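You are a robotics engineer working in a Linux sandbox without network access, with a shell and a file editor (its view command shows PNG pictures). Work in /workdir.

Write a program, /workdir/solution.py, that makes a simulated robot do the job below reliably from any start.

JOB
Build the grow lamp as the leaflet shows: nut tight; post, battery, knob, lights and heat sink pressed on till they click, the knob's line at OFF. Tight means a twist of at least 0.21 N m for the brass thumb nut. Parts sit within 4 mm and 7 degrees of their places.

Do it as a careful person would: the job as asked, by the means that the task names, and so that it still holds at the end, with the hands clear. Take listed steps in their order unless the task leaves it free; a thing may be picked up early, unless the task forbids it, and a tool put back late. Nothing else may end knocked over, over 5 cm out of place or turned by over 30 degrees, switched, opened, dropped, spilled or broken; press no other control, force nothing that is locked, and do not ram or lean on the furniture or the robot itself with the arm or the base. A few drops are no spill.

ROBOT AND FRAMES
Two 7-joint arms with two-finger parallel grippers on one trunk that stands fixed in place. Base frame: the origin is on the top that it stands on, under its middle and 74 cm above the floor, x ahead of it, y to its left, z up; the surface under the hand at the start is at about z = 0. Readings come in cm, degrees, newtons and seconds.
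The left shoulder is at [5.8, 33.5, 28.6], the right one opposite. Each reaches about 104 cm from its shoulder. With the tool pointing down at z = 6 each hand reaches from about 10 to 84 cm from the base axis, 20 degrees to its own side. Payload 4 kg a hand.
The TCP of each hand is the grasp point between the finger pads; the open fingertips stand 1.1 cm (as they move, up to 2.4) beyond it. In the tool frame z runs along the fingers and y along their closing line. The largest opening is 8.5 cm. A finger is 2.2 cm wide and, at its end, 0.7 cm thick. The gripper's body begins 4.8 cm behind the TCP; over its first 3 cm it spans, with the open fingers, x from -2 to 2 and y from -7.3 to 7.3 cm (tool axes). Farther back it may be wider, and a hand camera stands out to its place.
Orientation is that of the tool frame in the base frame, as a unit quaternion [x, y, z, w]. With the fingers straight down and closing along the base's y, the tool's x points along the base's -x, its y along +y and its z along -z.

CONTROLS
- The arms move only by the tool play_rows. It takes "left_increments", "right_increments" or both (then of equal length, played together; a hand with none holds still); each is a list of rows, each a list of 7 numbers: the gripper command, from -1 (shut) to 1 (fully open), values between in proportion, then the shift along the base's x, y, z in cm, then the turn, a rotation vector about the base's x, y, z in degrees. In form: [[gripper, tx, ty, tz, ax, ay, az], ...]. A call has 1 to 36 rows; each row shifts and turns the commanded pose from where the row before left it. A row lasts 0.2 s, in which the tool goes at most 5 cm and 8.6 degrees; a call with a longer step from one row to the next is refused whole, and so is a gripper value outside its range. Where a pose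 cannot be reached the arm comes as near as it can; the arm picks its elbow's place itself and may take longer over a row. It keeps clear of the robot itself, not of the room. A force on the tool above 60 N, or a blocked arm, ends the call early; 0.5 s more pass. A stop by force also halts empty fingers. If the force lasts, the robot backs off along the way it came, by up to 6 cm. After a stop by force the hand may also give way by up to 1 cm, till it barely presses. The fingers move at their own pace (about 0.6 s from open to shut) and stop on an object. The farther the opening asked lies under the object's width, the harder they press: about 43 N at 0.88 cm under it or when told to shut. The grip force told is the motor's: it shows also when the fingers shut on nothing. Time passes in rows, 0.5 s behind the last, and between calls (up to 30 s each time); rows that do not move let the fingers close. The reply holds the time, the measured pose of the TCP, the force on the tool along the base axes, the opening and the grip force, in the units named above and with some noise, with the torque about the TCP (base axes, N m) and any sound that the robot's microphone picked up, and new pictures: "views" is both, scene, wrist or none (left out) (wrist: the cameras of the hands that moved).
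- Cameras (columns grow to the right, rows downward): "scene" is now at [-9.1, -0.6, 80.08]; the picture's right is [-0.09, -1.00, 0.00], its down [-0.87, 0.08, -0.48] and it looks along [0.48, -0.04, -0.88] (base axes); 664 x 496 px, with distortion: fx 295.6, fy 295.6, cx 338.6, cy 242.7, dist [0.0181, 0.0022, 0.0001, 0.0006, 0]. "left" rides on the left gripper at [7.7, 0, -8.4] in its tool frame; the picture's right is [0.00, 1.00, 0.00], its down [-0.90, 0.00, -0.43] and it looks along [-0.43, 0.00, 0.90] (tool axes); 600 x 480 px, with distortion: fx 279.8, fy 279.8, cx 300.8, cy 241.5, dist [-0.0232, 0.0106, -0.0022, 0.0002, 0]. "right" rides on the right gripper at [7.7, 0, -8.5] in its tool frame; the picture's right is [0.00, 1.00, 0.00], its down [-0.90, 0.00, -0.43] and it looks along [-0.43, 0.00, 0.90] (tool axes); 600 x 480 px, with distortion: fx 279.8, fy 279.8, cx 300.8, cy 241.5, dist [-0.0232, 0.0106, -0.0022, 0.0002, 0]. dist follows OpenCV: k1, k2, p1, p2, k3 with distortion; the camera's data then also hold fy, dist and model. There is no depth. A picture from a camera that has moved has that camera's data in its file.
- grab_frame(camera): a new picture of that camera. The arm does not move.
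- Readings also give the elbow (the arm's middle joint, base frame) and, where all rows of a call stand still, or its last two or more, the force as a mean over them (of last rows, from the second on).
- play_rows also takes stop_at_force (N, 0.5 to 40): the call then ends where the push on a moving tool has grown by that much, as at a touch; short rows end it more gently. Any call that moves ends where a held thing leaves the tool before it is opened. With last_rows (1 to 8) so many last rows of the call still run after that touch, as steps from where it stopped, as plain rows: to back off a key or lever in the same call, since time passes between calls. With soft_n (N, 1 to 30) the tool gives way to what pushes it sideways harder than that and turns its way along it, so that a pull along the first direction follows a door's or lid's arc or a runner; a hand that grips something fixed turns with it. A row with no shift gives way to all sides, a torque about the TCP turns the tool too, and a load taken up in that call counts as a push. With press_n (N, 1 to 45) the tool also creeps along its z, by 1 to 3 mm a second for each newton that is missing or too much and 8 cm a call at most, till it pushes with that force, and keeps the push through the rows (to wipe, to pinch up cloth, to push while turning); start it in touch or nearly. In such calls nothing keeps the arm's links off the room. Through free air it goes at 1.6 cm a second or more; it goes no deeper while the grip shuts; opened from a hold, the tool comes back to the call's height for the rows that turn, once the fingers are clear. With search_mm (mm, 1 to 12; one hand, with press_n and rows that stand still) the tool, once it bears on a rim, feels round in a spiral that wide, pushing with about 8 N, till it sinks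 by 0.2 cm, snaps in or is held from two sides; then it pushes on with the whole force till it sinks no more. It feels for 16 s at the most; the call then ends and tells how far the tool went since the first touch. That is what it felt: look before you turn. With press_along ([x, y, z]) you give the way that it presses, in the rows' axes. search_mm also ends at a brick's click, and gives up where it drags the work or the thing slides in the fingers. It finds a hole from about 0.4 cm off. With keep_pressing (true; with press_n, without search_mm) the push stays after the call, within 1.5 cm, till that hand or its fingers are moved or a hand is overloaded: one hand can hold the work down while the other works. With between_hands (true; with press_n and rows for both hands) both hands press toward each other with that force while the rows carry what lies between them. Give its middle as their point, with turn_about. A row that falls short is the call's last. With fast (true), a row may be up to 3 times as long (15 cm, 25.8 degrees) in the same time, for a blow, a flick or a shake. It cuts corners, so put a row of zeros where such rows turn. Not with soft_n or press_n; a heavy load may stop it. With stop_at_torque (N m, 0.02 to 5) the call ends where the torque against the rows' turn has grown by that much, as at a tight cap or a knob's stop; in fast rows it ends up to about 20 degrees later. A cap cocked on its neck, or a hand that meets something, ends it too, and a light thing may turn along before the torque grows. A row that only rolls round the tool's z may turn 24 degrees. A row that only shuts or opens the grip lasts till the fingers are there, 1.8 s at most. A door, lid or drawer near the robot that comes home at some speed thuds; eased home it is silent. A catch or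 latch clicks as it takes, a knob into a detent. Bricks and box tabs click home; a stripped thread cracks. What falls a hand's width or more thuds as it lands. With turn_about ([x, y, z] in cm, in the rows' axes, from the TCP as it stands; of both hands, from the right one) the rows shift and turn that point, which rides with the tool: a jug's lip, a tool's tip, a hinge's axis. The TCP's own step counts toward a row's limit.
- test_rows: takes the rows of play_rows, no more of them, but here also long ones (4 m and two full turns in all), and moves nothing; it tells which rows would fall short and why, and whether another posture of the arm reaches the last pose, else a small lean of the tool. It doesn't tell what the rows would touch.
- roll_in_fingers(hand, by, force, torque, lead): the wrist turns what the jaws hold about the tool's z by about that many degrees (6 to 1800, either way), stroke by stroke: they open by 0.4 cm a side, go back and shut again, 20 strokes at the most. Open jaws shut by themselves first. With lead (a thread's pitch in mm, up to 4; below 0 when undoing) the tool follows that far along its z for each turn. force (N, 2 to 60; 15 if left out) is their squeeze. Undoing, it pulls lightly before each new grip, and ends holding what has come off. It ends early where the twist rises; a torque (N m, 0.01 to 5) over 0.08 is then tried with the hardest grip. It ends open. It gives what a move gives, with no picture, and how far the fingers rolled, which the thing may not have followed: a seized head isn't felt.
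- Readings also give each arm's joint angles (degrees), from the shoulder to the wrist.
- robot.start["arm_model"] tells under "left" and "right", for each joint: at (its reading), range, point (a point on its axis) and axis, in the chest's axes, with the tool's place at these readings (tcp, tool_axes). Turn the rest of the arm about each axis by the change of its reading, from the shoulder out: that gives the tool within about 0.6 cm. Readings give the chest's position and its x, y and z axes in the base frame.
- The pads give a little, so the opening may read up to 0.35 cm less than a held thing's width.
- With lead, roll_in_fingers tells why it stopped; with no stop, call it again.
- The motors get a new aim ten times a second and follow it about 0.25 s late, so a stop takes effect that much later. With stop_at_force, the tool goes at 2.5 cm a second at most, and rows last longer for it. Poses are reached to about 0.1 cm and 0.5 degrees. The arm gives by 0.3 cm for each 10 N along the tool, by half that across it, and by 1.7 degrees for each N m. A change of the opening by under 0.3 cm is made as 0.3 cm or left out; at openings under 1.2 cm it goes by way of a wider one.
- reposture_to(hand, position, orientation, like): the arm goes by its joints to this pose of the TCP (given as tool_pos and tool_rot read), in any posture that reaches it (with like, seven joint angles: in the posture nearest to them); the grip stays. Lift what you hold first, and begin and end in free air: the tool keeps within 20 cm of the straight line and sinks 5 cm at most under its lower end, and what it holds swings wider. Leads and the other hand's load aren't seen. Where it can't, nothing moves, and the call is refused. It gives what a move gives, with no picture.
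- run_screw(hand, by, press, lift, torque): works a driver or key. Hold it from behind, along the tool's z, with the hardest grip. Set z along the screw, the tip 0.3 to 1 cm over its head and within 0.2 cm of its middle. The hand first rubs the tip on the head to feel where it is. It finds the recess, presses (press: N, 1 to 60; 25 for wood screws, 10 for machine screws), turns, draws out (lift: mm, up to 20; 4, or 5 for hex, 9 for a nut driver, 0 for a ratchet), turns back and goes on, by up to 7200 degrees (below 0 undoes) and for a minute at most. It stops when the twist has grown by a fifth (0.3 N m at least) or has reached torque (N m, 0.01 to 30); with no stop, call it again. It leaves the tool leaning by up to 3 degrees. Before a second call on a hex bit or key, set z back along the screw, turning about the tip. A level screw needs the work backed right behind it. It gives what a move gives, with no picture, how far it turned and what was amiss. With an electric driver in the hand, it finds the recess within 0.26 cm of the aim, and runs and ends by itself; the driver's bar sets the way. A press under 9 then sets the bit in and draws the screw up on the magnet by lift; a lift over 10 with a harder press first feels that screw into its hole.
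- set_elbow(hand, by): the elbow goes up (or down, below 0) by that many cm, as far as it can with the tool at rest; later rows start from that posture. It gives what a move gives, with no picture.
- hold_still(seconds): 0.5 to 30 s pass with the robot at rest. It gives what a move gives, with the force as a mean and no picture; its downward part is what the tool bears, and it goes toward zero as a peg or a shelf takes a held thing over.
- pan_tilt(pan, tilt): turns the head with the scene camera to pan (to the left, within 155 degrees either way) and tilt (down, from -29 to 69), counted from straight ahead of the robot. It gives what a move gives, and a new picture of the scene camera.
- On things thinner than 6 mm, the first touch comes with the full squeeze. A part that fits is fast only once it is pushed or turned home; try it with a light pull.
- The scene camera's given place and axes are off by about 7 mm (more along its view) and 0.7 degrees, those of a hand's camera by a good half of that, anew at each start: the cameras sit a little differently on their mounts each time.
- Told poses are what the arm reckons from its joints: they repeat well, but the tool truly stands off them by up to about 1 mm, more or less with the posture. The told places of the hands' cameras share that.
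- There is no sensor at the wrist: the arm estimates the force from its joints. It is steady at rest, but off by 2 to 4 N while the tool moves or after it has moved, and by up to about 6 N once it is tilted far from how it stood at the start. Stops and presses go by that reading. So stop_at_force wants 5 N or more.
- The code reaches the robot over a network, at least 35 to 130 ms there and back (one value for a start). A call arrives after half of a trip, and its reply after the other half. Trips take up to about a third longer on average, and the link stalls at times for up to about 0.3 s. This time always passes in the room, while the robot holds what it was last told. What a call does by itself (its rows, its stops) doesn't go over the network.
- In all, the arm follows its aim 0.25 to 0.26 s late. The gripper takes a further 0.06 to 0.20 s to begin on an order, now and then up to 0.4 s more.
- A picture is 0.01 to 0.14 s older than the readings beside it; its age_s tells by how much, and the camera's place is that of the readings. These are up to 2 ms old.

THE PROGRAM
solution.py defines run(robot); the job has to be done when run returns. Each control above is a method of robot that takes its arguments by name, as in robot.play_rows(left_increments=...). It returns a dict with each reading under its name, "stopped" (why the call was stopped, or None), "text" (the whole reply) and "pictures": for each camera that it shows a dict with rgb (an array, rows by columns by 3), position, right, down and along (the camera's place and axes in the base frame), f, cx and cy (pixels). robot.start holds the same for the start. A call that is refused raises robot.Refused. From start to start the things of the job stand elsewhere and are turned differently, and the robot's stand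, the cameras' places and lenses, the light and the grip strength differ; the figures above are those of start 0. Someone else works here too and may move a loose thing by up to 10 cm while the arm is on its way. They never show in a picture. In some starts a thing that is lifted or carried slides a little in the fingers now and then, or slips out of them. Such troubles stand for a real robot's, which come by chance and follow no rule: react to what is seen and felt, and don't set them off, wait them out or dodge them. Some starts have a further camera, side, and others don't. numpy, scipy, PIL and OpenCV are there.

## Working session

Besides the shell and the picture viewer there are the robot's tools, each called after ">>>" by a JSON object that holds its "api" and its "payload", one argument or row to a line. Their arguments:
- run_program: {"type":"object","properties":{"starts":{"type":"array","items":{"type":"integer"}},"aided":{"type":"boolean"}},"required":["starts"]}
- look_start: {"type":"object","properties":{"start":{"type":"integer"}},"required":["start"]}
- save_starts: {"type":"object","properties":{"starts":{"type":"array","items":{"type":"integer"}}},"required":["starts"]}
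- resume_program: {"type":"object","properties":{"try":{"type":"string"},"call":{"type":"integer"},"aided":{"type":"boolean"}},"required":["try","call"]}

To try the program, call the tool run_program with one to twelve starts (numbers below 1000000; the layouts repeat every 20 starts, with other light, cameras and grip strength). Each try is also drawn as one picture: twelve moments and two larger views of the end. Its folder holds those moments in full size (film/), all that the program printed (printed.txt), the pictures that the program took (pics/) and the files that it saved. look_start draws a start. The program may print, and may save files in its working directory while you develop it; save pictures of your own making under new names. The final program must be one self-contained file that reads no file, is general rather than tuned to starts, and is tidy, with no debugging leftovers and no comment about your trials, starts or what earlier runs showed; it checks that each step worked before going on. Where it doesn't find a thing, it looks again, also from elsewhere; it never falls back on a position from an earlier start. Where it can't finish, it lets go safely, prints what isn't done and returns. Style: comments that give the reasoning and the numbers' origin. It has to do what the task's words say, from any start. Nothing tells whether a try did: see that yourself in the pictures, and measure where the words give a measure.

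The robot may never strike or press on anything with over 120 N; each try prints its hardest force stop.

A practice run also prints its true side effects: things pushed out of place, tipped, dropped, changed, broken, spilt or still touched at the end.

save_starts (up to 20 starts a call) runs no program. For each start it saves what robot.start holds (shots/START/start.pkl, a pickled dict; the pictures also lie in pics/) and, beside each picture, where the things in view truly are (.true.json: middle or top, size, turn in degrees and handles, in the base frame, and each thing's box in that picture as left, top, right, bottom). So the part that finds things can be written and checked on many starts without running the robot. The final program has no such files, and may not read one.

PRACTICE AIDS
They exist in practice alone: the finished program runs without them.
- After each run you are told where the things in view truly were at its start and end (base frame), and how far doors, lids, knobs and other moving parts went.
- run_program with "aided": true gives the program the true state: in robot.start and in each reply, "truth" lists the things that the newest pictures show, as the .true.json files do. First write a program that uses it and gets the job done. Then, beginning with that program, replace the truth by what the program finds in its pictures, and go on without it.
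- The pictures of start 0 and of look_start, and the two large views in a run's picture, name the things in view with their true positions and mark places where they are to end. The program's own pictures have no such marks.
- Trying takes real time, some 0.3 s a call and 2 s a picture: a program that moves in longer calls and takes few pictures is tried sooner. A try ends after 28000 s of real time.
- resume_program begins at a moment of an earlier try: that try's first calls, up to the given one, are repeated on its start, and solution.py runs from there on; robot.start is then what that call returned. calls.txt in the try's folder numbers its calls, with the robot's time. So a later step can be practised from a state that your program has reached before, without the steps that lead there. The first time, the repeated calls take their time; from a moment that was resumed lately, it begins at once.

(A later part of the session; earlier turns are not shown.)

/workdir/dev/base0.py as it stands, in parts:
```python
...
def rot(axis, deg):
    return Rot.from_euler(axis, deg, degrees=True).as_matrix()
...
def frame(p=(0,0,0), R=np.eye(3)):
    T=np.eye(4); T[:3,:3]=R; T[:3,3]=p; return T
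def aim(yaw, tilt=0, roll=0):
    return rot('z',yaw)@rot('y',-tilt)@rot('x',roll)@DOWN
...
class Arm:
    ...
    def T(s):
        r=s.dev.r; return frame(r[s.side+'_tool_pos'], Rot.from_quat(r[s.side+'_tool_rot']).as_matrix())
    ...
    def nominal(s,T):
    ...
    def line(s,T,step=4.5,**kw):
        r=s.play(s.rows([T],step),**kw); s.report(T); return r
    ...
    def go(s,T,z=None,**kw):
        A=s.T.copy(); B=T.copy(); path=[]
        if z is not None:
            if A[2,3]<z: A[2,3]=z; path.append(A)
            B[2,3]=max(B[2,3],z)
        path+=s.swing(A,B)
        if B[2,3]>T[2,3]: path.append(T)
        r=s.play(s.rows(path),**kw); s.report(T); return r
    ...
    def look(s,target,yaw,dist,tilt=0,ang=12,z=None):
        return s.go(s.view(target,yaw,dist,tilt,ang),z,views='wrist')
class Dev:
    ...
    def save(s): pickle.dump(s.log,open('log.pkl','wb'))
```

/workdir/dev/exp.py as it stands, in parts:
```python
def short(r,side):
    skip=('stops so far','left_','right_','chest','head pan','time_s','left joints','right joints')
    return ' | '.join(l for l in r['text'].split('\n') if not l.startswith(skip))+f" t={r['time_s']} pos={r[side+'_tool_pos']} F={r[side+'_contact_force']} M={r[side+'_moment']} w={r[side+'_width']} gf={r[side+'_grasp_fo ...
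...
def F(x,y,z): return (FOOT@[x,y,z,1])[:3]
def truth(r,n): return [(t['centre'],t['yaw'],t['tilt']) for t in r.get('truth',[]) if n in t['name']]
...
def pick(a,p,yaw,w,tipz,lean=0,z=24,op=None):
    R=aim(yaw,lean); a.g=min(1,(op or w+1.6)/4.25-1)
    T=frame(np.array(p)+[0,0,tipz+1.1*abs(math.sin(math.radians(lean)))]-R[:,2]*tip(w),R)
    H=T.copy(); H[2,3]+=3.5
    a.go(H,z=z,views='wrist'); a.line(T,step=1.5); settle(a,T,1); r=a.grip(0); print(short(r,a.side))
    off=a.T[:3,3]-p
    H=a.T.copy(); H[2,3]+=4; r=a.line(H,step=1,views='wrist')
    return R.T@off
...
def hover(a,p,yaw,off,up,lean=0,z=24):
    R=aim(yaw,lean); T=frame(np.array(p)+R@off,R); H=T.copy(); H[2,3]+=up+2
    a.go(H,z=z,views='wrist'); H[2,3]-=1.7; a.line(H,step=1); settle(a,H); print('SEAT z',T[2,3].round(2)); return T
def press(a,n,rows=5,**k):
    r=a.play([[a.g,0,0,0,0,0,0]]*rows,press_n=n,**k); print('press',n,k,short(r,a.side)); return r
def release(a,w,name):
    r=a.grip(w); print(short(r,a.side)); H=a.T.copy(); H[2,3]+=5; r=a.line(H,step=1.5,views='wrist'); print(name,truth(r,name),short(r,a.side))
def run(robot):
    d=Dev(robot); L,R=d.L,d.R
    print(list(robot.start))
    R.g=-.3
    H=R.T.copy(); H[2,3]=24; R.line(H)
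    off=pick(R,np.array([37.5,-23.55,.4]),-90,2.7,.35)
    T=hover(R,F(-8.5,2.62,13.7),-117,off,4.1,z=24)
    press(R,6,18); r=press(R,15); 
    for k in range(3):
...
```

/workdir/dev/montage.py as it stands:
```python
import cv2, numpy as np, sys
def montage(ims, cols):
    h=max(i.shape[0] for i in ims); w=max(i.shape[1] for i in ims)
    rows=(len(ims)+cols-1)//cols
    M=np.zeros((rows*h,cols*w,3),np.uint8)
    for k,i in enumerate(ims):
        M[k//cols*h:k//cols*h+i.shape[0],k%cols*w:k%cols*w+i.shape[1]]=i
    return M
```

View /workdir/start0/pics/000_scene.png

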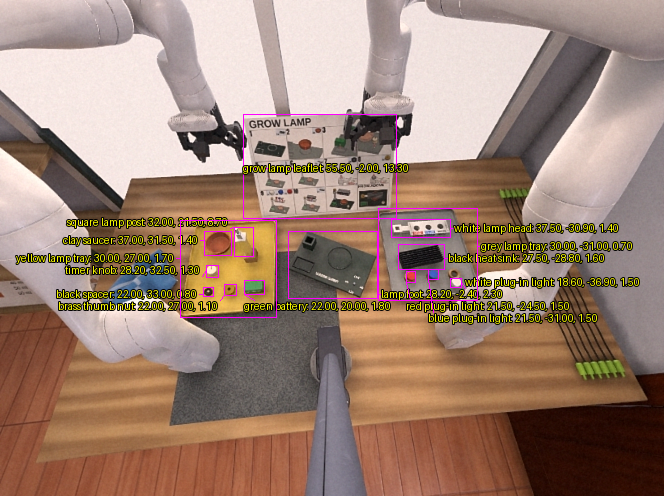

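View /workdir/runs/006_start0/film.png

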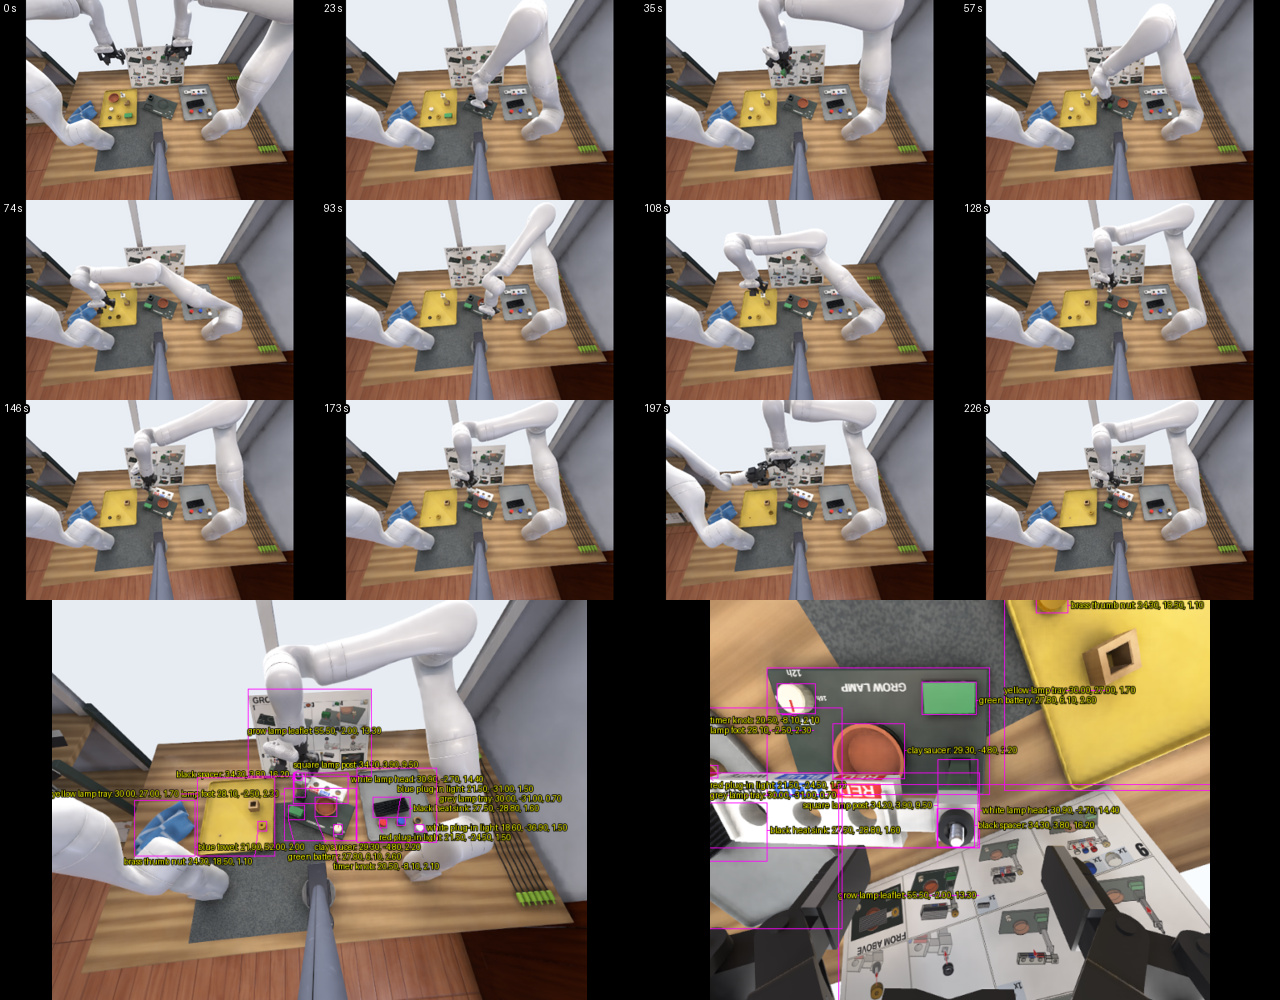

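```bash
cd /workdir; ls runs/006_start0/pics runs/002_start0/pics runs/006_start0/film; cat shots/0/pics/*scene.true.json | head -150
```

```text
runs/002_start0/pics:
000_left.json
000_left.png
000_right.json
000_right.png
000_scene.json
000_scene.png
003_right.json
003_right.png
004_right.json
004_right.png
006_right.json
006_right.png
007_right.json
007_right.png
008_right.json
008_right.png
009_right.json
009_right.png
011_right.json
011_right.png
012_right.json
012_right.png
013_right.json
013_right.png

runs/006_start0/film:
00_0s.png
01_23s.png
02_35s.png
03_57s.png
04_74s.png
05_93s.png
06_108s.png
07_128s.png
08_146s.png
09_173s.png
10_197s.png
11_226s.png

runs/006_start0/pics:
084_right.json
084_right.png
087_right.json
087_right.png
092_right.json
092_right.png
093_right.json
093_right.png
110_right.json
110_right.png
113_right.json
113_right.png
118_right.json
118_right.png
120_right.json
120_right.png
127_right.json
127_right.png
128_right.json
128_right.png
133_right.json
133_right.png
138_left.json
138_left.png
141_right.json
141_right.png
146_right.json
146_right.png
148_right.json
148_right.png
151_right.json
151_right.png
153_right.json
153_right.png
{"time_s": 0.0, "things": [{"name": "lamp foot", "centre": [28.2, -2.4, 2.3], "size": [23.0, 14.0, 4.6], "yaw": -117.0, "tilt": 0, "foot_top_z": [0.0, 4.6], "box": [288, 231, 377, 298]}, {"name": "clay saucer", "centre": [37.0, 31.5, 1.4], "size": [7.8, 7.8, 2.0], "yaw": -90.0, "tilt": 0, "foot_top_z": [0.4, 2.4], "box": [204, 231, 231, 255]}, {"name": "white lamp head", "centre": [37.5, -30.9, 1.4], "size": [17.5, 4.8, 2.0], "yaw": -90.0, "tilt": 0, "foot_top_z": [0.4, 2.4], "box": [391, 219, 450, 237]}, {"name": "black spacer", "centre": [22.0, 33.0, 0.8], "size": [2.2, 2.2, 0.8], "yaw": -90.0, "tilt":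 0, "foot_top_z": [0.4, 1.2], "box": [203, 287, 213, 296]}, {"name": "green battery", "centre": [22.0, 20.0, 1.8], "size": [5.0, 2.8, 2.8], "yaw": -90.0, "tilt": 0, "foot_top_z": [0.4, 3.2], "box": [244, 280, 264, 294]}, {"name": "timer knob", "centre": [28.2, 32.5, 1.3], "size": [2.8, 2.8, 1.8], "yaw": -90.0, "tilt": 0, "foot_top_z": [0.4, 2.2], "box": [206, 265, 218, 277]}, {"name": "square lamp post", "centre": [32.0, 21.5, 8.7], "size": [2.7, 2.7, 16.6], "yaw": -90.0, "tilt": 0, "foot_top_z": [0.4, 17.0], "box": [234, 227, 253, 256]}, {"name": "brass thumb nut", "centre": [22.0, 27.0, 1.1], "size": [3.0, 3.0, 1.4], "yaw": -90.0, "tilt": 0, "foot_top_z": [0.4, 1.8], "box": [224, 284, 236, 295]}, {"name": "red plug-in light", "centre": [21.5, -24.5, 1.5], "size": [2.6, 2.6, 2.2], "yaw": -90.0, "tilt": 0, "foot_top_z": [0.4, 2.7], "box": [406, 271, 415, 282]}, {"name": "blue plug-in light", "centre": [21.5, -31.0, 1.5], "size": [2.6, 2.6, 2.2], "yaw": -90.0, "tilt": 0, "foot_top_z": [0.4, 2.7], "box": [428, 269, 438, 279]}, {"name": "white plug-in light", "centre": [18.6, -36.9, 1.5], "size": [2.6, 2.6, 2.2], "yaw": -101.0, "tilt": 0, "foot_top_z": [0.4, 2.6], "box": [450, 278, 461, 287]}, {"name": "black heat sink", "centre": [27.5, -28.8, 1.6], "size": [12.3, 4.7, 2.4], "yaw": -82.0, "tilt": 0, "foot_top_z": [0.4, 2.8], "box": [398, 244, 444, 269]}, {"name": "grow lamp leaflet", "centre": [55.5, -2.0, 13.3], "size": [42.0, 19.3, 26.5], "yaw": -90.0, "tilt": 0, "foot_top_z": [0.0, 26.5], "box": [243, 114, 396, 218]}, {"name": "yellow lamp tray", "centre": [30.0, 27.0, 1.7], "size": [25.0, 29.0, 3.4], "yaw": -90.0, "tilt": 0, "foot_top_z": [0.0, 3.4], "box": [180, 220, 276, 317]}, {"name": "grey lamp tray", "centre": [30.0, -31.0, 0.7], "size": [25.0, 29.0, 1.4], "yaw":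 -90.0, "tilt": 0, "foot_top_z": [0.0, 1.5], "box": [378, 208, 477, 300]}]}
```

```bash
cd /workdir; python - <<'E'
s=open('dev/exp.py').read()
i=s.index('def run(robot)')
s=s[:i]+'''def extra(r): return [(k,v) for k,v in r.items() if not k.startswith(('left','right_','truth','text','chest','pictures','head pan'))]
def run(robot):
    d=Dev(robot); L,R=d.L,d.R
    H=R.T.copy(); H[2,3]=24; R.line(H)
    R.go(frame([25,18,22],aim(-30)))
    off=pick(R,np.array([24.3,18.5,.4]),-30,3,.35,z=22)
    R.go(frame([25,18,18],aim(-30)))
    R.go(frame([38,5,30],aim(0)),z=20)
    L.look([38,5,27.5],-90,14,tilt=110,z=30)
    L.go(frame([25,58,32],aim(130)))
    hover(R,F(-8.5,2.62,16.5),-27,off,1.5,z=23)
    r=press(R,6,10,views='wrist'); print(truth(r,'nut'))
    r=press(R,6,5,views='wrist'); print(truth(r,'nut'))
    for k in range(3):
        r=R.dev.r=robot.roll_in_fingers(hand='right',by=1080,force=15,torque=0.25,lead=1.25); print(r['text'])
        r=d.r=robot.grab_frame(camera='right'); d.log.append(r); print(truth(r,'nut'),truth(r,'foot'),truth(r,'head'))
    d.save()
'''
open('dev/exp.py','w').write(s)
E
cat dev/base0.py dev/exp.py > solution.py
```

```text
(no output)
```

>>> {"api": "resume_program", "payload": {
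  "try": "006_start0",
  "call": 125,
  "aided": true
}}

```text
start 0: the program ran to its end; ended at 444 s after 25 calls; force stops 0; side effects: none; picture: runs/007_start0/film.png
truly, at the start (base frame, cm): lamp foot middle [28.2, -2.4, 2.3], turned -117.0 degrees; clay saucer middle [37.0, 31.5, 1.4], turned -90.0 degrees; white lamp head middle [37.5, -30.9, 1.4], turned -90.0 degrees; black spacer middle [22.0, 33.0, 0.8], turned -90.0 degrees; green battery middle [22.0, 20.0, 1.8], turned -90.0 degrees; timer knob middle [28.2, 32.5, 1.3], turned -90.0 degrees; square lamp post middle [32.0, 21.5, 8.7], turned -90.0 degrees; brass thumb nut middle [22.0, 27.0, 1.1], turned -90.0 degrees; red plug-in light middle [21.5, -24.5, 1.5], turned -90.0 degrees; blue plug-in light middle [21.5, -31.0, 1.5], turned -90.0 degrees; white plug-in light middle [18.6, -36.9, 1.5], turned -101.0 degrees; black heat sink middle [27.5, -28.8, 1.6], turned -82.0 degrees; grow lamp leaflet middle [55.5, -2.0, 13.3], turned -90.0 degrees; yellow lamp tray middle [30.0, 27.0, 1.7], turned -90.0 degrees; grey lamp tray middle [30.0, -31.0, 0.7], turned -90.0 degrees
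truly, at the end (base frame, cm): lamp foot middle [28.2, -2.5, 2.3], turned -117.0 degrees; clay saucer middle [29.3, -4.8, 2.2], turned -137.0 degrees; white lamp head middle [30.9, -2.7, 14.7], turned -118.0 degrees; black spacer middle [34.4, 3.9, 16.1], turned -88.0 degrees; green battery middle [27.9, 6.1, 2.6], turned -117.0 degrees; timer knob middle [20.5, -8.1, 2.1], turned -117.0 degrees; square lamp post middle [34.3, 3.9, 9.5], turned -117.0 degrees; brass thumb nut middle [34.3, 3.9, 17.2], turned -91.0 degrees; red plug-in light middle [21.5, -24.5, 1.5], turned -90.0 degrees; blue plug-in light middle [21.5, -31.0, 1.5], turned -90.0 degrees; white plug-in light middle [18.6, -36.9, 1.5], turned -101.0 degrees; black heat sink middle [27.5, -28.8, 1.6], turned -82.0 degrees; grow lamp leaflet middle [55.5, -2.0, 13.3], turned -90.0 degrees; yellow lamp tray middle [30.0, 27.0, 1.7], turned -90.0 degrees; blue towel middle [21.9, 52.0, 2.0], its own corners [[20.0, 52.3, 0.1], [13.4, 47.8, 1.2], [30.0, 46.6, 1.5], [36.3, 48.4, 0.1]], 21% lying open; grey lamp tray middle [30.0, -31.0, 0.7], turned -90.0 degrees
52, -2.36]
right_moment: [0.0, -0.35, -0.1]
right_width: 4.48
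right_grasp_force: 0.0
right_joint angles: [91.9, 39.2, 65.6, 93.6, -36.5, 71.8, -175.5]
right_elbow: [5.98, -5.89, 60.79]
chest position: [-0.01, 0.01, 28.59]
chest axes: [[1.0, 0.0, 0.0], [0.0, 1.0, 0.0], [0.0, 0.0, 1.0]]
head pan, tilt: [-4.9, 61.2]
stops so far: 2, the hardest at 60 N
fingers rolled: 1030.0
strokes: 6
[([34.3, 3.9, 17.6], -33.0, 0)] [([28.2, -2.5, 2.3], -117.0, 0)] [([30.9, -2.7, 14.4], -117.0, 3)]
time_s: 392.4
left_tool_pos: [24.97, 57.99, 31.96]
left_tool_rot: [0.907, -0.422, -0.001, -0.002]
left_contact_force: [-1.0, -0.4, -1.9]
left_mean force: [-1.1, -0.3, -1.91]
left_moment: [0.05, -0.13, -0.01]
left_width: 8.51
left_grasp_force: 0.1
left_joint angles: [-52.8, 1.0, 0.1, 103.2, 0.1, 75.5, 102.8]
left_elbow: [5.99, 33.91, 70.69]
right_tool_pos: [34.28, 3.88, 19.62]
right_tool_rot: [-0.204, 0.979, -0.001, 0.004]
right_contact_force: [-1.1, 0.2, -1.7]
right_mean force: [-1.09, 0.25, -1.57]
right_moment: [0.04, -0.16, -0.06]
right_width: 4.48
right_grasp_force: 0.1
right_joint angles: [91.6, 38.8, 65.1, 94.2, -36.7, 70.9, -175.4]
right_elbow: [6.21, -6.2, 61.0]
chest position: [-0.01, 0.01, 28.59]
chest axes: [[1.0, 0.0, 0.0], [0.0, 1.0, 0.0], [0.0, 0.0, 1.0]]
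head pan, tilt: [-4.9, 61.2]
stops so far: 2, the hardest at 60 N
fingers rolled: 720.0
strokes: 5
[([34.3, 3.9, 17.3], -31.0, 0)] [([28.2, -2.5, 2.3], -117.0, 0)] [([30.9, -2.7, 14.4], -117.0, 3)]
time_s: 443.8
left_tool_pos: [24.97, 57.99, 31.96]
left_tool_rot: [0.907, -0.422, -0.001, -0.002]
left_contact_force: [-1.1, -0.3, -1.9]
left_mean force: [-1.13, -0.33, -2.0]
left_moment: [0.05, -0.13, -0.01]
left_width: 8.51
left_grasp_force: 0.1
left_joint angles: [-52.8, 1.0, 0.1, 103.2, 0.1, 75.5, 102.8]
left_elbow: [5.99, 33.91, 70.69]
right_tool_pos: [34.29, 3.91, 19.48]
right_tool_rot: [0.992, 0.125, 0.001, 0.006]
right_contact_force: [-0.8, -2.0, -0.5]
right_mean force: [-0.77, -1.92, -0.48]
right_moment: [0.43, 0.02, -0.16]
right_width: 4.4
right_grasp_force: 0.0
right_joint angles: [61.5, 27.5, 13.1, 92.5, -6.2, 61.2, -32.5]
right_elbow: [15.82, -16.11, 65.8]
chest position: [-0.01, 0.01, 28.59]
chest axes: [[1.0, 0.0, 0.0], [0.0, 1.0, 0.0], [0.0, 0.0, 1.0]]
head pan, tilt: [-4.9, 61.2]
stops so far: 2, the hardest at 60 N
fingers rolled: 424.0
strokes: 5
stopped: the twist at the wrist rose to the torque asked for
[([34.3, 3.9, 17.2], -91.0, 0)] [([28.2, -2.5, 2.3], -117.0, 0)] [([30.9, -2.7, 14.7], -118.0, 0)]
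```

```bash
cd /workdir; grep -v -E '^(left_|chest|head pan|stops so)' runs/007_start0/printed.txt; ls runs/007_start0/pics; tail -12 runs/007_start0/calls.txt
```

```text
right to [34.4  3.9 24. ] err [ 0.01 -0.01  0.  ] [ 0.1  0.1 -0. ] [ 12.  50. -82.  86.  49.  87.  59.] [-1.7, 0.2, -2.7]
right to [25. 18. 22.] err [ 0.01  0.02 -0.07] [-0.6  0.  -0.1] [ 40.  55. -73.  70.  51.  89.  46.] [-2.2, -0.7, -1.6]
right to [24.3 18.5  6.6] err [-0.07  0.06  0.03] [ 0.3 -0.1  0.1] [ 40.  65. -66.  82.  61.  72.  38.] [-1.3, 0.7, -1.5]
right to [24.3 18.5  3.1] err [ 0.03 -0.04  0.02] [-0.1  0.   0.1] [ 40.  68. -64.  83.  63.  69.  37.] [-1.1, 1.0, 0.8]
   settle [ 0.01 -0.04 -0.  ] [-0.1  0.   0.1]
grip 0 3.01 42.8
 t=234.0 pos=[24.3, 18.47, 3.16] F=[-1.8, 0.7, 0.2] M=[-0.2, -0.14, -0.03] w=3.01 gf=42.8
right to [24.3 18.5  7.2] err [ 0.   -0.03 -0.03] [0. 0. 0.] [ 40.  65. -67.  82.  61.  73.  38.] [-2.4, -0.4, -2.6]
right to [25. 18. 18.] err [-0.03  0.    0.  ] [ 0.1 -0.   0.1] [ 38.  57. -72.  75.  54.  84.  44.] [-1.9, 0.2, -1.7]
right to [38.  5. 30.] err [0.07 0.03 0.04] [-0.1  0.2 -0.3] [ 15.  51. -86.  71.  52.  99.  92.] [-3.4, 0.7, -1.6]
left to [38.  11.4 29.9] err [-0.03 -0.03  0.03] [ 0.1 -0.1  0.1] [-28.  61. -19. 127. -73.  92.   1.] [0.2, 4.1, -3.9]
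left to [25. 58. 32.] err [-0.06  0.06 -0.01] [ 0.3 -0.1  0.1] [-53.   1.   0. 103.   0.  76. 103.] [-1.2, 0.1, -1.6]
right to [34.4  3.9 22.8] err [-0.04 -0.05 -0.03] [-0.1 -0.1 -0.1] [ 12.  50. -81.  88.  49.  85.  58.] [-3.5, 0.4, -0.8]
right to [34.4  3.9 21.1] err [0.02 0.05 0.  ] [-0.1 -0.1  0.1] [ 12.  51. -80.  89.  50.  83.  58.] [-1.0, 0.4, -0.3]
   settle [ 0.04  0.05 -0.01] [-0.1 -0.1  0.1]
   settle [-0.03 -0.05  0.03] [0.4 0.4 0.1]
SEAT z 19.26
press 6 {'views': 'wrist'}  t=262.9 pos=[34.32, 3.85, 20.0] F=[-2.4, 0.0, 6.3] M=[-0.06, -0.24, -0.04] w=3.01 gf=42.6
[([34.3, 3.9, 18.0], -85.0, 0)]
press 6 {'views': 'wrist'}  t=264.5 pos=[34.32, 3.85, 20.0] F=[-2.4, 0.4, 4.0] M=[-0.03, -0.26, -0.06] w=3.01 gf=42.7
[([34.3, 3.9, 18.0], -85.0, 0)]
time_s: 332.3
right_tool_pos: [34.22, 3.94, 19.79]
right_tool_rot: [-0.205, 0.979, -0.006, 0.003]
right_contact_force: [-2.4, 0.6, -2.0]
right_mean force: [-2.25, 0.52, -2.36]
right_moment: [0.0, -0.35, -0.1]
right_width: 4.48
right_grasp_force: 0.0
right_joint angles: [91.9, 39.2, 65.6, 93.6, -36.5, 71.8, -175.5]
right_elbow: [5.98, -5.89, 60.79]
fingers rolled: 1030.0
strokes: 6
[([34.3, 3.9, 17.6], -33.0, 0)] [([28.2, -2.5, 2.3], -117.0, 0)] [([30.9, -2.7, 14.4], -117.0, 3)]
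time_s: 392.4
right_tool_pos: [34.28, 3.88, 19.62]
right_tool_rot: [-0.204, 0.979, -0.001, 0.004]
right_contact_force: [-1.1, 0.2, -1.7]
right_mean force: [-1.09, 0.25, -1.57]
right_moment: [0.04, -0.16, -0.06]
right_width: 4.48
right_grasp_force: 0.1
right_joint angles: [91.6, 38.8, 65.1, 94.2, -36.7, 70.9, -175.4]
right_elbow: [6.21, -6.2, 61.0]
fingers rolled: 720.0
strokes: 5
[([34.3, 3.9, 17.3], -31.0, 0)] [([28.2, -2.5, 2.3], -117.0, 0)] [([30.9, -2.7, 14.4], -117.0, 3)]
time_s: 443.8
right_tool_pos: [34.29, 3.91, 19.48]
right_tool_rot: [0.992, 0.125, 0.001, 0.006]
right_contact_force: [-0.8, -2.0, -0.5]
right_mean force: [-0.77, -1.92, -0.48]
right_moment: [0.43, 0.02, -0.16]
right_width: 4.4
right_grasp_force: 0.0
right_joint angles: [61.5, 27.5, 13.1, 92.5, -6.2, 61.2, -32.5]
right_elbow: [15.82, -16.11, 65.8]
fingers rolled: 424.0
strokes: 5
stopped: the twist at the wrist rose to the torque asked for
[([34.3, 3.9, 17.2], -91.0, 0)] [([28.2, -2.5, 2.3], -117.0, 0)] [([30.9, -2.7, 14.7], -118.0, 0)]
155_right.json
155_right.png
158_right.json
158_right.png
163_right.json
163_right.png
168_left.json
168_left.png
171_right.json
171_right.png
176_right.json
176_right.png
177_right.json
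177_right.png
180_right.json
180_right.png
183_right.json
183_right.png
186_right.json
186_right.png
139 257.8 s play_rows
140 258.9 s play_rows
141 259.6 s play_rows
142 260.4 s play_rows
143 262.9 s play_rows
144 264.5 s play_rows
145 332.3 s roll_in_fingers
146 332.3 s grab_frame
147 392.4 s roll_in_fingers
148 392.4 s grab_frame
149 443.8 s roll_in_fingers
150 443.8 s grab_frame
```

```bash
cd /workdir; python - <<'E'
import cv2,sys
sys.path.insert(0,'dev')
from montage import montage
ims=[cv2.imread(f'runs/007_start0/pics/{n}.png') for n in ('168_left','163_right','176_right','186_right')]
ims[0]=cv2.resize(ims[0][140:380,150:450],None,fx=2,fy=2,interpolation=cv2.INTER_CUBIC)
ims[1]=cv2.resize(ims[1][160:400,150:450],None,fx=2,fy=2,interpolation=cv2.INTER_CUBIC)
cv2.imwrite('view/a.png',montage(ims,2))
E
```

```text
(no output)
```

View /workdir/view/a.png

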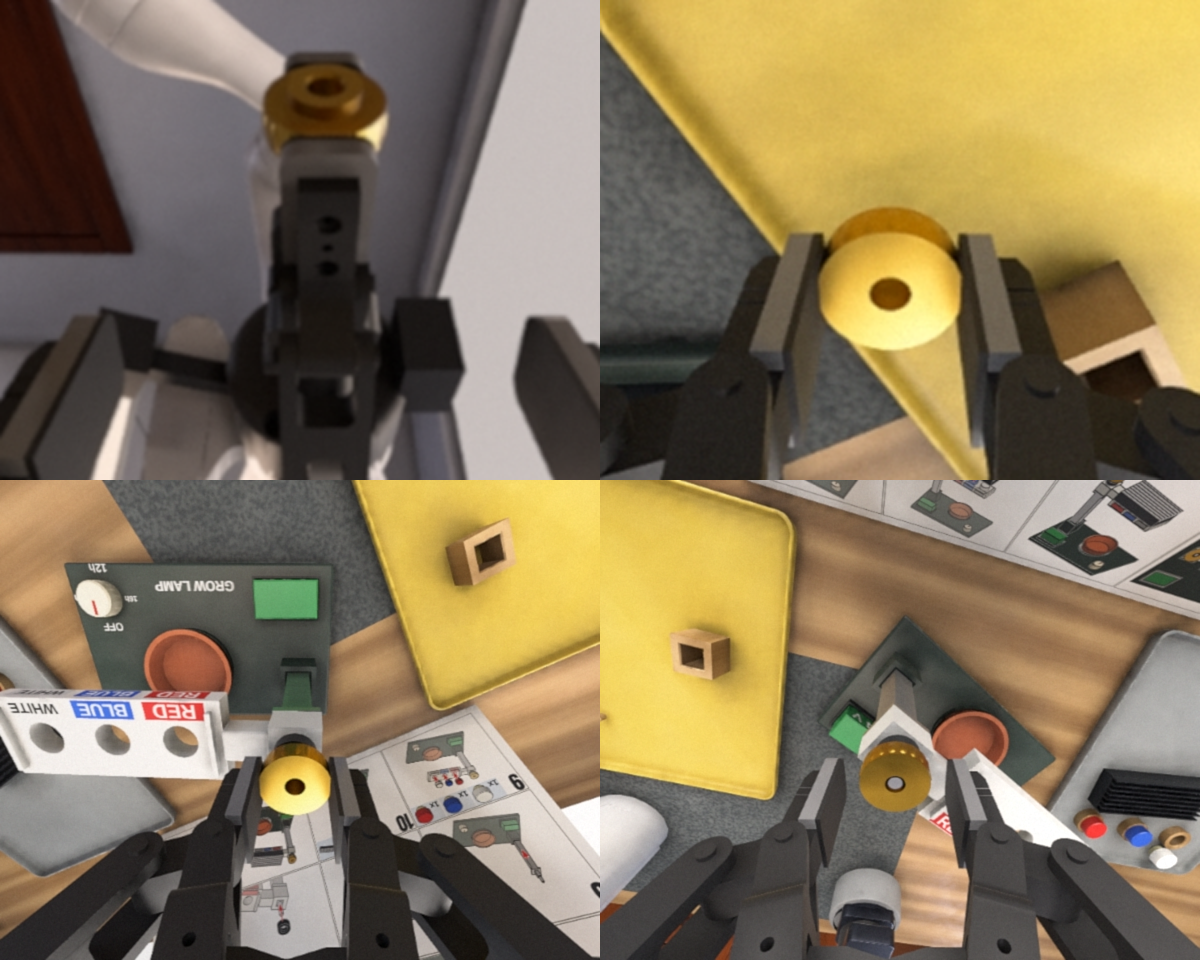

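```bash
cd /workdir; python - <<'E'
s=open('dev/exp.py').read()
i=s.index('def run(robot)')
s=s[:i]+'''def run(robot):
    d=Dev(robot); L,R=d.L,d.R
    for tq in (.25,.3,.35,.45,.6,.8,1.1,1.5):
        r=R.dev.r=robot.roll_in_fingers(hand='right',by=90,force=15,torque=tq,lead=1.25); print(tq,short(r,'right'))
        r=d.r=robot.grab_frame(camera='right'); print(truth(r,'nut'),truth(r,'foot'),truth(r,'head'))
'''
open('dev/exp.py','w').write(s)
E
cat dev/base0.py dev/exp.py > solution.py
```

```text
(no output)
```

>>> {"api": "resume_program", "payload": {
  "try": "007_start0",
  "call": 150,
  "aided": true
}}

```text
start 0: the program ran to its end; ended at 541 s after 16 calls; force stops 0; side effects: none; picture: runs/008_start0/film.png
truly, at the start (base frame, cm): lamp foot middle [28.2, -2.4, 2.3], turned -117.0 degrees; clay saucer middle [37.0, 31.5, 1.4], turned -90.0 degrees; white lamp head middle [37.5, -30.9, 1.4], turned -90.0 degrees; black spacer middle [22.0, 33.0, 0.8], turned -90.0 degrees; green battery middle [22.0, 20.0, 1.8], turned -90.0 degrees; timer knob middle [28.2, 32.5, 1.3], turned -90.0 degrees; square lamp post middle [32.0, 21.5, 8.7], turned -90.0 degrees; brass thumb nut middle [22.0, 27.0, 1.1], turned -90.0 degrees; red plug-in light middle [21.5, -24.5, 1.5], turned -90.0 degrees; blue plug-in light middle [21.5, -31.0, 1.5], turned -90.0 degrees; white plug-in light middle [18.6, -36.9, 1.5], turned -101.0 degrees; black heat sink middle [27.5, -28.8, 1.6], turned -82.0 degrees; grow lamp leaflet middle [55.5, -2.0, 13.3], turned -90.0 degrees; yellow lamp tray middle [30.0, 27.0, 1.7], turned -90.0 degrees; grey lamp tray middle [30.0, -31.0, 0.7], turned -90.0 degrees
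truly, at the end (base frame, cm): lamp foot middle [28.2, -2.5, 2.3], turned -117.0 degrees; clay saucer middle [29.3, -4.8, 2.2], turned -137.0 degrees; white lamp head middle [30.9, -2.7, 14.7], turned -118.0 degrees; black spacer middle [34.4, 3.9, 16.1], turned -88.0 degrees; green battery middle [27.9, 6.1, 2.6], turned -117.0 degrees; timer knob middle [20.5, -8.1, 2.1], turned -117.0 degrees; square lamp post middle [34.3, 3.9, 9.5], turned -117.0 degrees; brass thumb nut middle [34.3, 3.9, 17.2], turned -108.0 degrees; red plug-in light middle [21.5, -24.5, 1.5], turned -90.0 degrees; blue plug-in light middle [21.5, -31.0, 1.5], turned -90.0 degrees; white plug-in light middle [18.6, -36.9, 1.5], turned -101.0 degrees; black heat sink middle [27.5, -28.8, 1.6], turned -82.0 degrees; grow lamp leaflet middle [55.5, -2.0, 13.3], turned -90.0 degrees; yellow lamp tray middle [30.0, 27.0, 1.7], turned -90.0 degrees; blue towel middle [21.9, 52.0, 2.0], its own corners [[20.0, 52.3, 0.1], [13.4, 47.8, 1.2], [30.0, 46.6, 1.5], [36.3, 48.4, 0.1]], 21% lying open; grey lamp tray middle [30.0, -31.0, 0.7], turned -90.0 degrees
0.25 fingers rolled: 1.0 | strokes: 2 | stopped: the twist at the wrist rose to the torque asked for t=455.2 pos=[34.28, 3.92, 19.47] F=[0.0, -1.7, -1.9] M=[0.13, 0.02, -0.17] w=4.4 gf=0.0
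[([34.3, 3.9, 17.2], -93.0, 0)] [([28.2, -2.5, 2.3], -117.0, 0)] [([30.9, -2.7, 14.7], -118.0, 0)]
0.3 fingers rolled: 1.0 | strokes: 2 | stopped: the twist at the wrist rose to the torque asked for t=466.7 pos=[34.28, 3.93, 19.46] F=[-2.4, 0.4, -1.4] M=[-0.08, -0.26, -0.22] w=4.4 gf=0.0
[([34.3, 3.9, 17.2], -96.0, 0)] [([28.2, -2.5, 2.3], -117.0, 0)] [([30.9, -2.7, 14.7], -118.0, 0)]
0.35 fingers rolled: 1.0 | strokes: 2 | stopped: the twist at the wrist rose to the torque asked for t=478.2 pos=[34.31, 3.92, 19.46] F=[-1.0, -1.7, -1.8] M=[0.23, -0.11, -0.25] w=4.4 gf=0.1
[([34.3, 3.9, 17.2], -98.0, 0)] [([28.2, -2.5, 2.3], -117.0, 0)] [([30.9, -2.7, 14.7], -118.0, 0)]
0.45 fingers rolled: 2.0 | strokes: 2 | stopped: the twist at the wrist rose to the torque asked for t=489.9 pos=[34.27, 3.91, 19.46] F=[-1.6, 0.2, -0.5] M=[-0.01, -0.21, -0.13] w=4.4 gf=0.0
[([34.3, 3.9, 17.2], -104.0, 0)] [([28.2, -2.5, 2.3], -117.0, 0)] [([30.9, -2.7, 14.7], -118.0, 0)]
0.6 fingers rolled: 1.0 | strokes: 2 | stopped: the twist at the wrist rose to the torque asked for t=501.6 pos=[34.24, 3.91, 19.44] F=[0.2, -1.2, -3.1] M=[0.25, 0.02, -0.09] w=4.35 gf=0.1
[([34.3, 3.9, 17.2], -106.0, 0)] [([28.2, -2.5, 2.3], -117.0, 0)] [([30.9, -2.7, 14.7], -118.0, 0)]
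0.8 fingers rolled: 90.0 | strokes: 2 t=510.6 pos=[34.28, 3.97, 19.41] F=[-2.8, 0.6, -1.7] M=[-0.24, -0.39, -0.16] w=4.45 gf=0.1
[([34.3, 3.9, 17.2], -107.0, 0)] [([28.2, -2.5, 2.3], -117.0, 0)] [([30.9, -2.7, 14.7], -118.0, 0)]
1.1 fingers rolled: 90.0 | strokes: 2 t=527.2 pos=[34.28, 3.93, 19.38] F=[-2.8, -0.1, -2.2] M=[0.0, -0.34, -0.08] w=4.4 gf=0.1
[([34.3, 3.9, 17.2], -107.0, 0)] [([28.2, -2.5, 2.3], -117.0, 0)] [([30.9, -2.7, 14.7], -118.0, 0)]
1.5 fingers rolled: 90.0 | strokes: 2 t=541.3 pos=[34.28, 3.9, 19.41] F=[-2.9, -0.2, -0.1] M=[0.05, -0.51, -0.16] w=4.4 gf=0.1
[([34.3, 3.9, 17.2], -108.0, 0)] [([28.2, -2.5, 2.3], -117.0, 0)] [([30.9, -2.7, 14.7], -118.0, 0)]
```

```bash
cd /workdir
python - <<'E'
s=open('dev/exp.py').read()
i=s.index('def run(robot)')
s=s[:i]+'''HEAD=frame(F(-8.5,2.62,13.7),rot('z',-118))
def Hd(x,y,z): return (HEAD@[x,y,z,1])[:3]
def run(robot):
    d=Dev(robot); L,R=d.L,d.R
    R.g=0; H=R.T.copy(); H[2,3]=26; R.line(H)
    R.look(Hd(8,0,1),-118,20,z=26)
    R.look(Hd(8,0,1),-208,20,z=26)
    R.go(frame([33,-28,24],aim(-150,15)),z=26)
    for name,p,x in (('red',[21.5,-24.5,.45],6.2),('white',[18.6,-36.9,.4],13.8)):
        off=pick(R,np.array(p),0 if name=='red' else -15,2.6,1.15,lean=-22,z=20)
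        R.go(frame([33,-28,24],aim(0,-22)),z=10)
        hover(R,Hd(x,0,.31),-118+180,off,1.3,lean=-22,z=25)
        for n in (6,12,20,30):
            r=press(R,n,8,press_along=[0,0,-1],views='wrist'); print(truth(r,name))
            if 'snap' in r['text']: break
        release(R,3.6,name)
        R.go(frame([33,-28,24],aim(0,-22)),z=25)
    R.go(frame([25,-58,32],aim(-130)))
    d.save()
    L.go(frame([25,10,30],aim(100)))
    L.go(frame([25,-25,26],aim(100)))
    off=pick(L,np.array([21.5,-31,.45]),120,2.6,1.25,z=24)
    hover(L,Hd(10,0,.31),-118+180,off,1.3,z=25)
    for n in (6,12,20,30):
        r=press(L,n,8,views='wrist'); print(truth(r,'blue p'))
        if 'snap' in r['text']: break
    release(L,3.6,'blue p')
    L.go(frame([25,58,32],aim(130)),z=28)
    d.save()
    off=pick(R,np.array([27.45,-28.8,.4]),-82+180,4.7,.5,z=24)
    R.go(frame([33,-22,30],aim(90)),z=28)
    L.look([33,-22,27],-90,16,tilt=115,z=30)
    L.go(frame([25,58,32],aim(130)))
    d.save()
    hover(R,Hd(10,0,1.38),-118+180,off,2.5,z=26)
    for n in (6,6,12,20,30):
        r=press(R,n,8,views='wrist'); print(truth(r,'sink'))
        if 'snap' in r['text']: break
    release(R,6,'sink')
    R.look(Hd(8,0,1),-208,20,z=28)
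    R.look(Hd(8,0,1),-118,20,tilt=40,z=28)
    d.save()
'''
open('dev/exp.py','w').write(s)
E
cat dev/base0.py dev/exp.py > solution.py
python - <<'E'
exec(open('/workdir/solution.py').read())
class D: pass
R=Arm(D(),'right'); L=Arm(D(),'left')
for p,y,l in (([21.5,-24.5,3.5],0,-22),([18.6,-36.9,3.5],-15,-22),([18.6,-36.9,20],-15,-22),([33,-28,24],0,-22),(Hd(6.2,0,4),62,-22),([27.45,-28.8,3],98,0)):
    print(R.nominal(frame(p,aim(y,l))), aim(y,l)[:,2])
print(L.nominal(frame([21.5,-31,3],aim(120))),L.nominal(frame([21.5,-31,24],aim(120))))
E
```

```text
(array([ 17.41777506,  34.46098386,   0.        , 137.17635321,
       -12.92866607,  30.07828981, 175.01674511]), 28.62293683483623) [-0.37460659  0.         -0.92718385]
(array([ -16.17005522,   33.72531009,    0.        ,  143.71441982,
          1.05452306,   24.55978913, -179.87425952]), 25.03891757680521) [-0.36184218  0.09695532 -0.92718385]
(array([ -16.17005522,    3.06311753,    0.        ,  131.18179706,
          0.47353935,   67.75162164, -179.09441864]), 31.904178774571733) [-0.36184218  0.09695532 -0.92718385]
(array([  7.38175712,  16.55424153,   0.        , 104.57482528,
        -2.79531663,  80.71667495, 173.60172989]), 45.772657436800266) [-0.37460659  0.         -0.92718385]
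(array([  53.43282742,   36.24975236,    0.        ,   84.65919241,
          3.24001002,   80.88300704, -172.5622868 ]), 54.8452007378182) [-0.17586714 -0.33075799 -0.92718385]
(array([ 1.10785914e+01,  2.91420591e+01,  0.00000000e+00,  1.48387529e+02,
       -1.27222187e-14,  2.47041216e+00, -9.30785914e+01]), 22.50255541044172) [ 0.  0. -1.]
(array([ 76.38581726,  63.09244717,   0.        ,  52.7367602 ,
         0.        ,  64.17079263, -16.38581726]), 66.06718171679492) (array([ 76.38581726,  54.97659935,   0.        ,  31.03343018,
         0.        ,  93.98997047, -16.38581726]), 70.92652888729295)
```

```bash
cd /workdir; python - <<'E'
s=open('dev/exp.py').read()
s=s.replace("aim(-150,15)),z=26","aim(180,22)),z=26").replace("0 if name=='red' else -15,2.6,1.15,lean=-22","180 if name=='red' else 165,2.6,1.15,lean=22").replace("aim(0,-22)","aim(180,22)").replace("hover(R,Hd(x,0,.31),-118+180,off,1.3,lean=-22","hover(R,Hd(x,0,.31),-118,off,1.3,lean=22")
s=s.replace("hover(L,Hd(10,0,.31),-118+180","hover(L,Hd(10,0,.31),-118+180")
i=s.index("    L.go(frame([25,58,32],aim(130)),z=28)")
s=s[:i]+'''    d.save()
    off=pick(L,np.array([27.45,-28.8,.4]),-82+180,4.7,.5,z=24)
    L.go(frame([33,-18,30],aim(180)),z=28)
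    R.look([33,-18,27],90,16,tilt=115,z=30)
    R.go(frame([25,-58,32],aim(-130)))
    d.save()
    hover(L,Hd(10,0,1.38),-118+180,off,2.5,z=26)
    for n in (6,6,12,20,30):
        r=press(L,n,8,views='wrist'); print(truth(r,'sink'))
        if 'snap' in r['text']: break
    release(L,6,'sink')
    L.look(Hd(8,0,1),-208,20,z=28)
    L.look(Hd(8,0,1),-118,20,tilt=40,z=28)
    d.save()
'''
open('dev/exp.py','w').write(s)
E
cat dev/base0.py dev/exp.py > solution.py
```

```text
(no output)
```

>>> {"api": "resume_program", "payload": {
  "try": "007_start0",
  "call": 150,
  "aided": true
}}

```text
start 0: the program ran to its end; ended at 601 s after 79 calls; force stops 0; side effects: none; picture: runs/009_start0/film.png
truly, at the start (base frame, cm): lamp foot middle [28.2, -2.4, 2.3], turned -117.0 degrees; clay saucer middle [37.0, 31.5, 1.4], turned -90.0 degrees; white lamp head middle [37.5, -30.9, 1.4], turned -90.0 degrees; black spacer middle [22.0, 33.0, 0.8], turned -90.0 degrees; green battery middle [22.0, 20.0, 1.8], turned -90.0 degrees; timer knob middle [28.2, 32.5, 1.3], turned -90.0 degrees; square lamp post middle [32.0, 21.5, 8.7], turned -90.0 degrees; brass thumb nut middle [22.0, 27.0, 1.1], turned -90.0 degrees; red plug-in light middle [21.5, -24.5, 1.5], turned -90.0 degrees; blue plug-in light middle [21.5, -31.0, 1.5], turned -90.0 degrees; white plug-in light middle [18.6, -36.9, 1.5], turned -101.0 degrees; black heat sink middle [27.5, -28.8, 1.6], turned -82.0 degrees; grow lamp leaflet middle [55.5, -2.0, 13.3], turned -90.0 degrees; yellow lamp tray middle [30.0, 27.0, 1.7], turned -90.0 degrees; grey lamp tray middle [30.0, -31.0, 0.7], turned -90.0 degrees
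truly, at the end (base frame, cm): lamp foot middle [28.2, -2.5, 2.3], turned -117.0 degrees; clay saucer middle [29.3, -4.8, 2.2], turned -137.0 degrees; white lamp head middle [30.9, -2.7, 14.7], turned -118.0 degrees; black spacer middle [34.4, 3.8, 16.1], turned -88.0 degrees; green battery middle [27.9, 6.1, 2.6], turned -117.0 degrees; timer knob middle [20.5, -8.1, 2.1], turned -117.0 degrees; square lamp post middle [34.3, 3.9, 9.5], turned -117.0 degrees; brass thumb nut middle [34.3, 3.9, 17.2], turned -91.0 degrees; black heat sink middle [29.7, -5.0, 16.5], turned -118.0 degrees; grow lamp leaflet middle [55.5, -2.0, 13.3], turned -90.0 degrees; drip tube middle [21.5, -62.0, 0.2]; drip tube middle [21.5, -63.9, 0.2]; drip tube middle [21.5, -65.8, 0.2]; drip tube middle [21.5, -67.7, 0.2]; drip tube middle [21.5, -69.6, 0.2]; drip tube middle [21.5, -71.5, 0.2]
70.  -3.] [-0.7, -0.5, -1.3]
left to [ 27.4 -28.8   3.1] err [ 0.08  0.06 -0.  ] [ 0.  -0.3  0.1] [ 60.  66. -30.  53.  30.  67.  -4.] [-2.1, -0.5, -0.7]
   settle [-0.01 -0.08  0.04] [ 0.1  0.2 -0.5]
grip 0 4.72 42.7
 t=548.8 pos=[27.45, -28.87, 3.09] F=[-1.0, -0.4, -1.2] M=[0.05, -0.04, -0.11] w=4.72 gf=42.7
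left to [ 27.4 -28.9   7.1] err [-0.03  0.07  0.01] [0. 0. 0.] [ 60.  63. -31.  51.  29.  72.  -2.] [-0.1, -0.7, -3.1]
left to [ 33. -18.  30.] err [ 0.   -0.02  0.02] [ 0.1 -0.1  0.3] [ 53.  40. -22.  51.  14.  90. -70.] [-0.6, -1.5, -3.0]
right to [ 33.  -26.1  27.6] err [-0.04 -0.11 -0.03] [0.1 0.2 0.2] [-48.  68. -13. 121. -48. 101.  -2.] [-3.6, 0.2, 0.3]
right to [ 25. -58.  32.] err [0.01 0.   0.07] [0.  0.  0.2] [-68.   2. -15. 102.   0.  76. 103.] [-0.1, -0.6, -1.6]
left to [29.6 -5.  22.3] err [0.   0.01 0.  ] [0.2 0.1 0.2] [ 24.  34. -54.  92.  29.  70.  34.] [-0.2, -1.7, -1.5]
left to [29.6 -5.  20.6] err [ 0.02 -0.04  0.01] [-0.1 -0.2 -0.2] [ 24.  34. -54.  94.  30.  67.  33.] [-0.5, 0.9, -2.2]
   settle [-0.05 -0.02 -0.02] [-0.1  0.2  0.3]
   settle [ 0.08  0.08 -0.06] [ 0.3  0.2 -0.2]
SEAT z 17.77
press 6 {'views': 'wrist'}  t=581.0 pos=[29.71, -4.97, 18.16] F=[-0.2, -1.1, 1.7] M=[0.07, -0.04, 0.09] w=4.72 gf=42.9
[([29.6, -4.9, 16.7], -119.0, 0)]
press 6 {'views': 'wrist'}  t=583.2 pos=[29.71, -5.04, 18.04] F=[-0.5, -1.5, 5.7] M=[0.15, 0.0, -0.13] w=4.72 gf=42.7
[([29.6, -5.0, 16.6], -119.0, 1)]
press 12 {'views': 'wrist'}  t=585.3 pos=[29.71, -5.07, 17.99] F=[-1.2, -0.8, 10.9] M=[0.28, -0.06, -0.11] w=4.72 gf=42.7
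[([29.6, -5.0, 16.5], -119.0, 1)]
press 20 {'views': 'wrist'}  t=587.5 pos=[29.74, -5.1, 17.97] F=[-2.1, 2.5, 20.0] M=[0.21, -0.02, -0.01] w=4.72 gf=42.6
[([29.7, -5.0, 16.5], -118.0, 1)]
press 30 {'views': 'wrist'}  t=589.6 pos=[29.74, -5.11, 17.93] F=[-0.8, 3.5, 28.9] M=[0.04, 0.04, -0.04] w=4.72 gf=43.1
[([29.7, -5.0, 16.5], -118.0, 2)]
grip 6 6.05 0.0
 t=591.9 pos=[29.74, -5.07, 17.97] F=[-1.0, -3.5, -1.8] M=[0.66, 0.0, -0.06] w=6.05 gf=0.0
left to [29.7 -5.1 23. ] err [-0.04  0.16 -1.57] [0.5 0.5 0. ] [ 24.  34. -53.  93.  29.  68.  34.] [0.3, -1.9, -1.6]
sink [([29.7, -5.0, 16.5], -118.0, 1)]  t=593.2 pos=[29.7, -4.91, 21.4] F=[0.3, -1.9, -1.6] M=[0.23, 0.24, -0.08] w=6.05 gf=0.0
left to [27.9 -1.7 25.7] err [-0.01 -0.01 -0.06] [ 0.2  0.2 -0.1] [ 32.  21. -35.  95.  12.  68. -42.] [0.5, -1.0, -2.2]
left to [32.8  1.  25.1] err [-0.05 -0.01 -0.01] [-0.2  0.2  0.2] [  4.  22. -24. 108. -37.  60. -66.] [-1.2, -0.1, -1.0]
```

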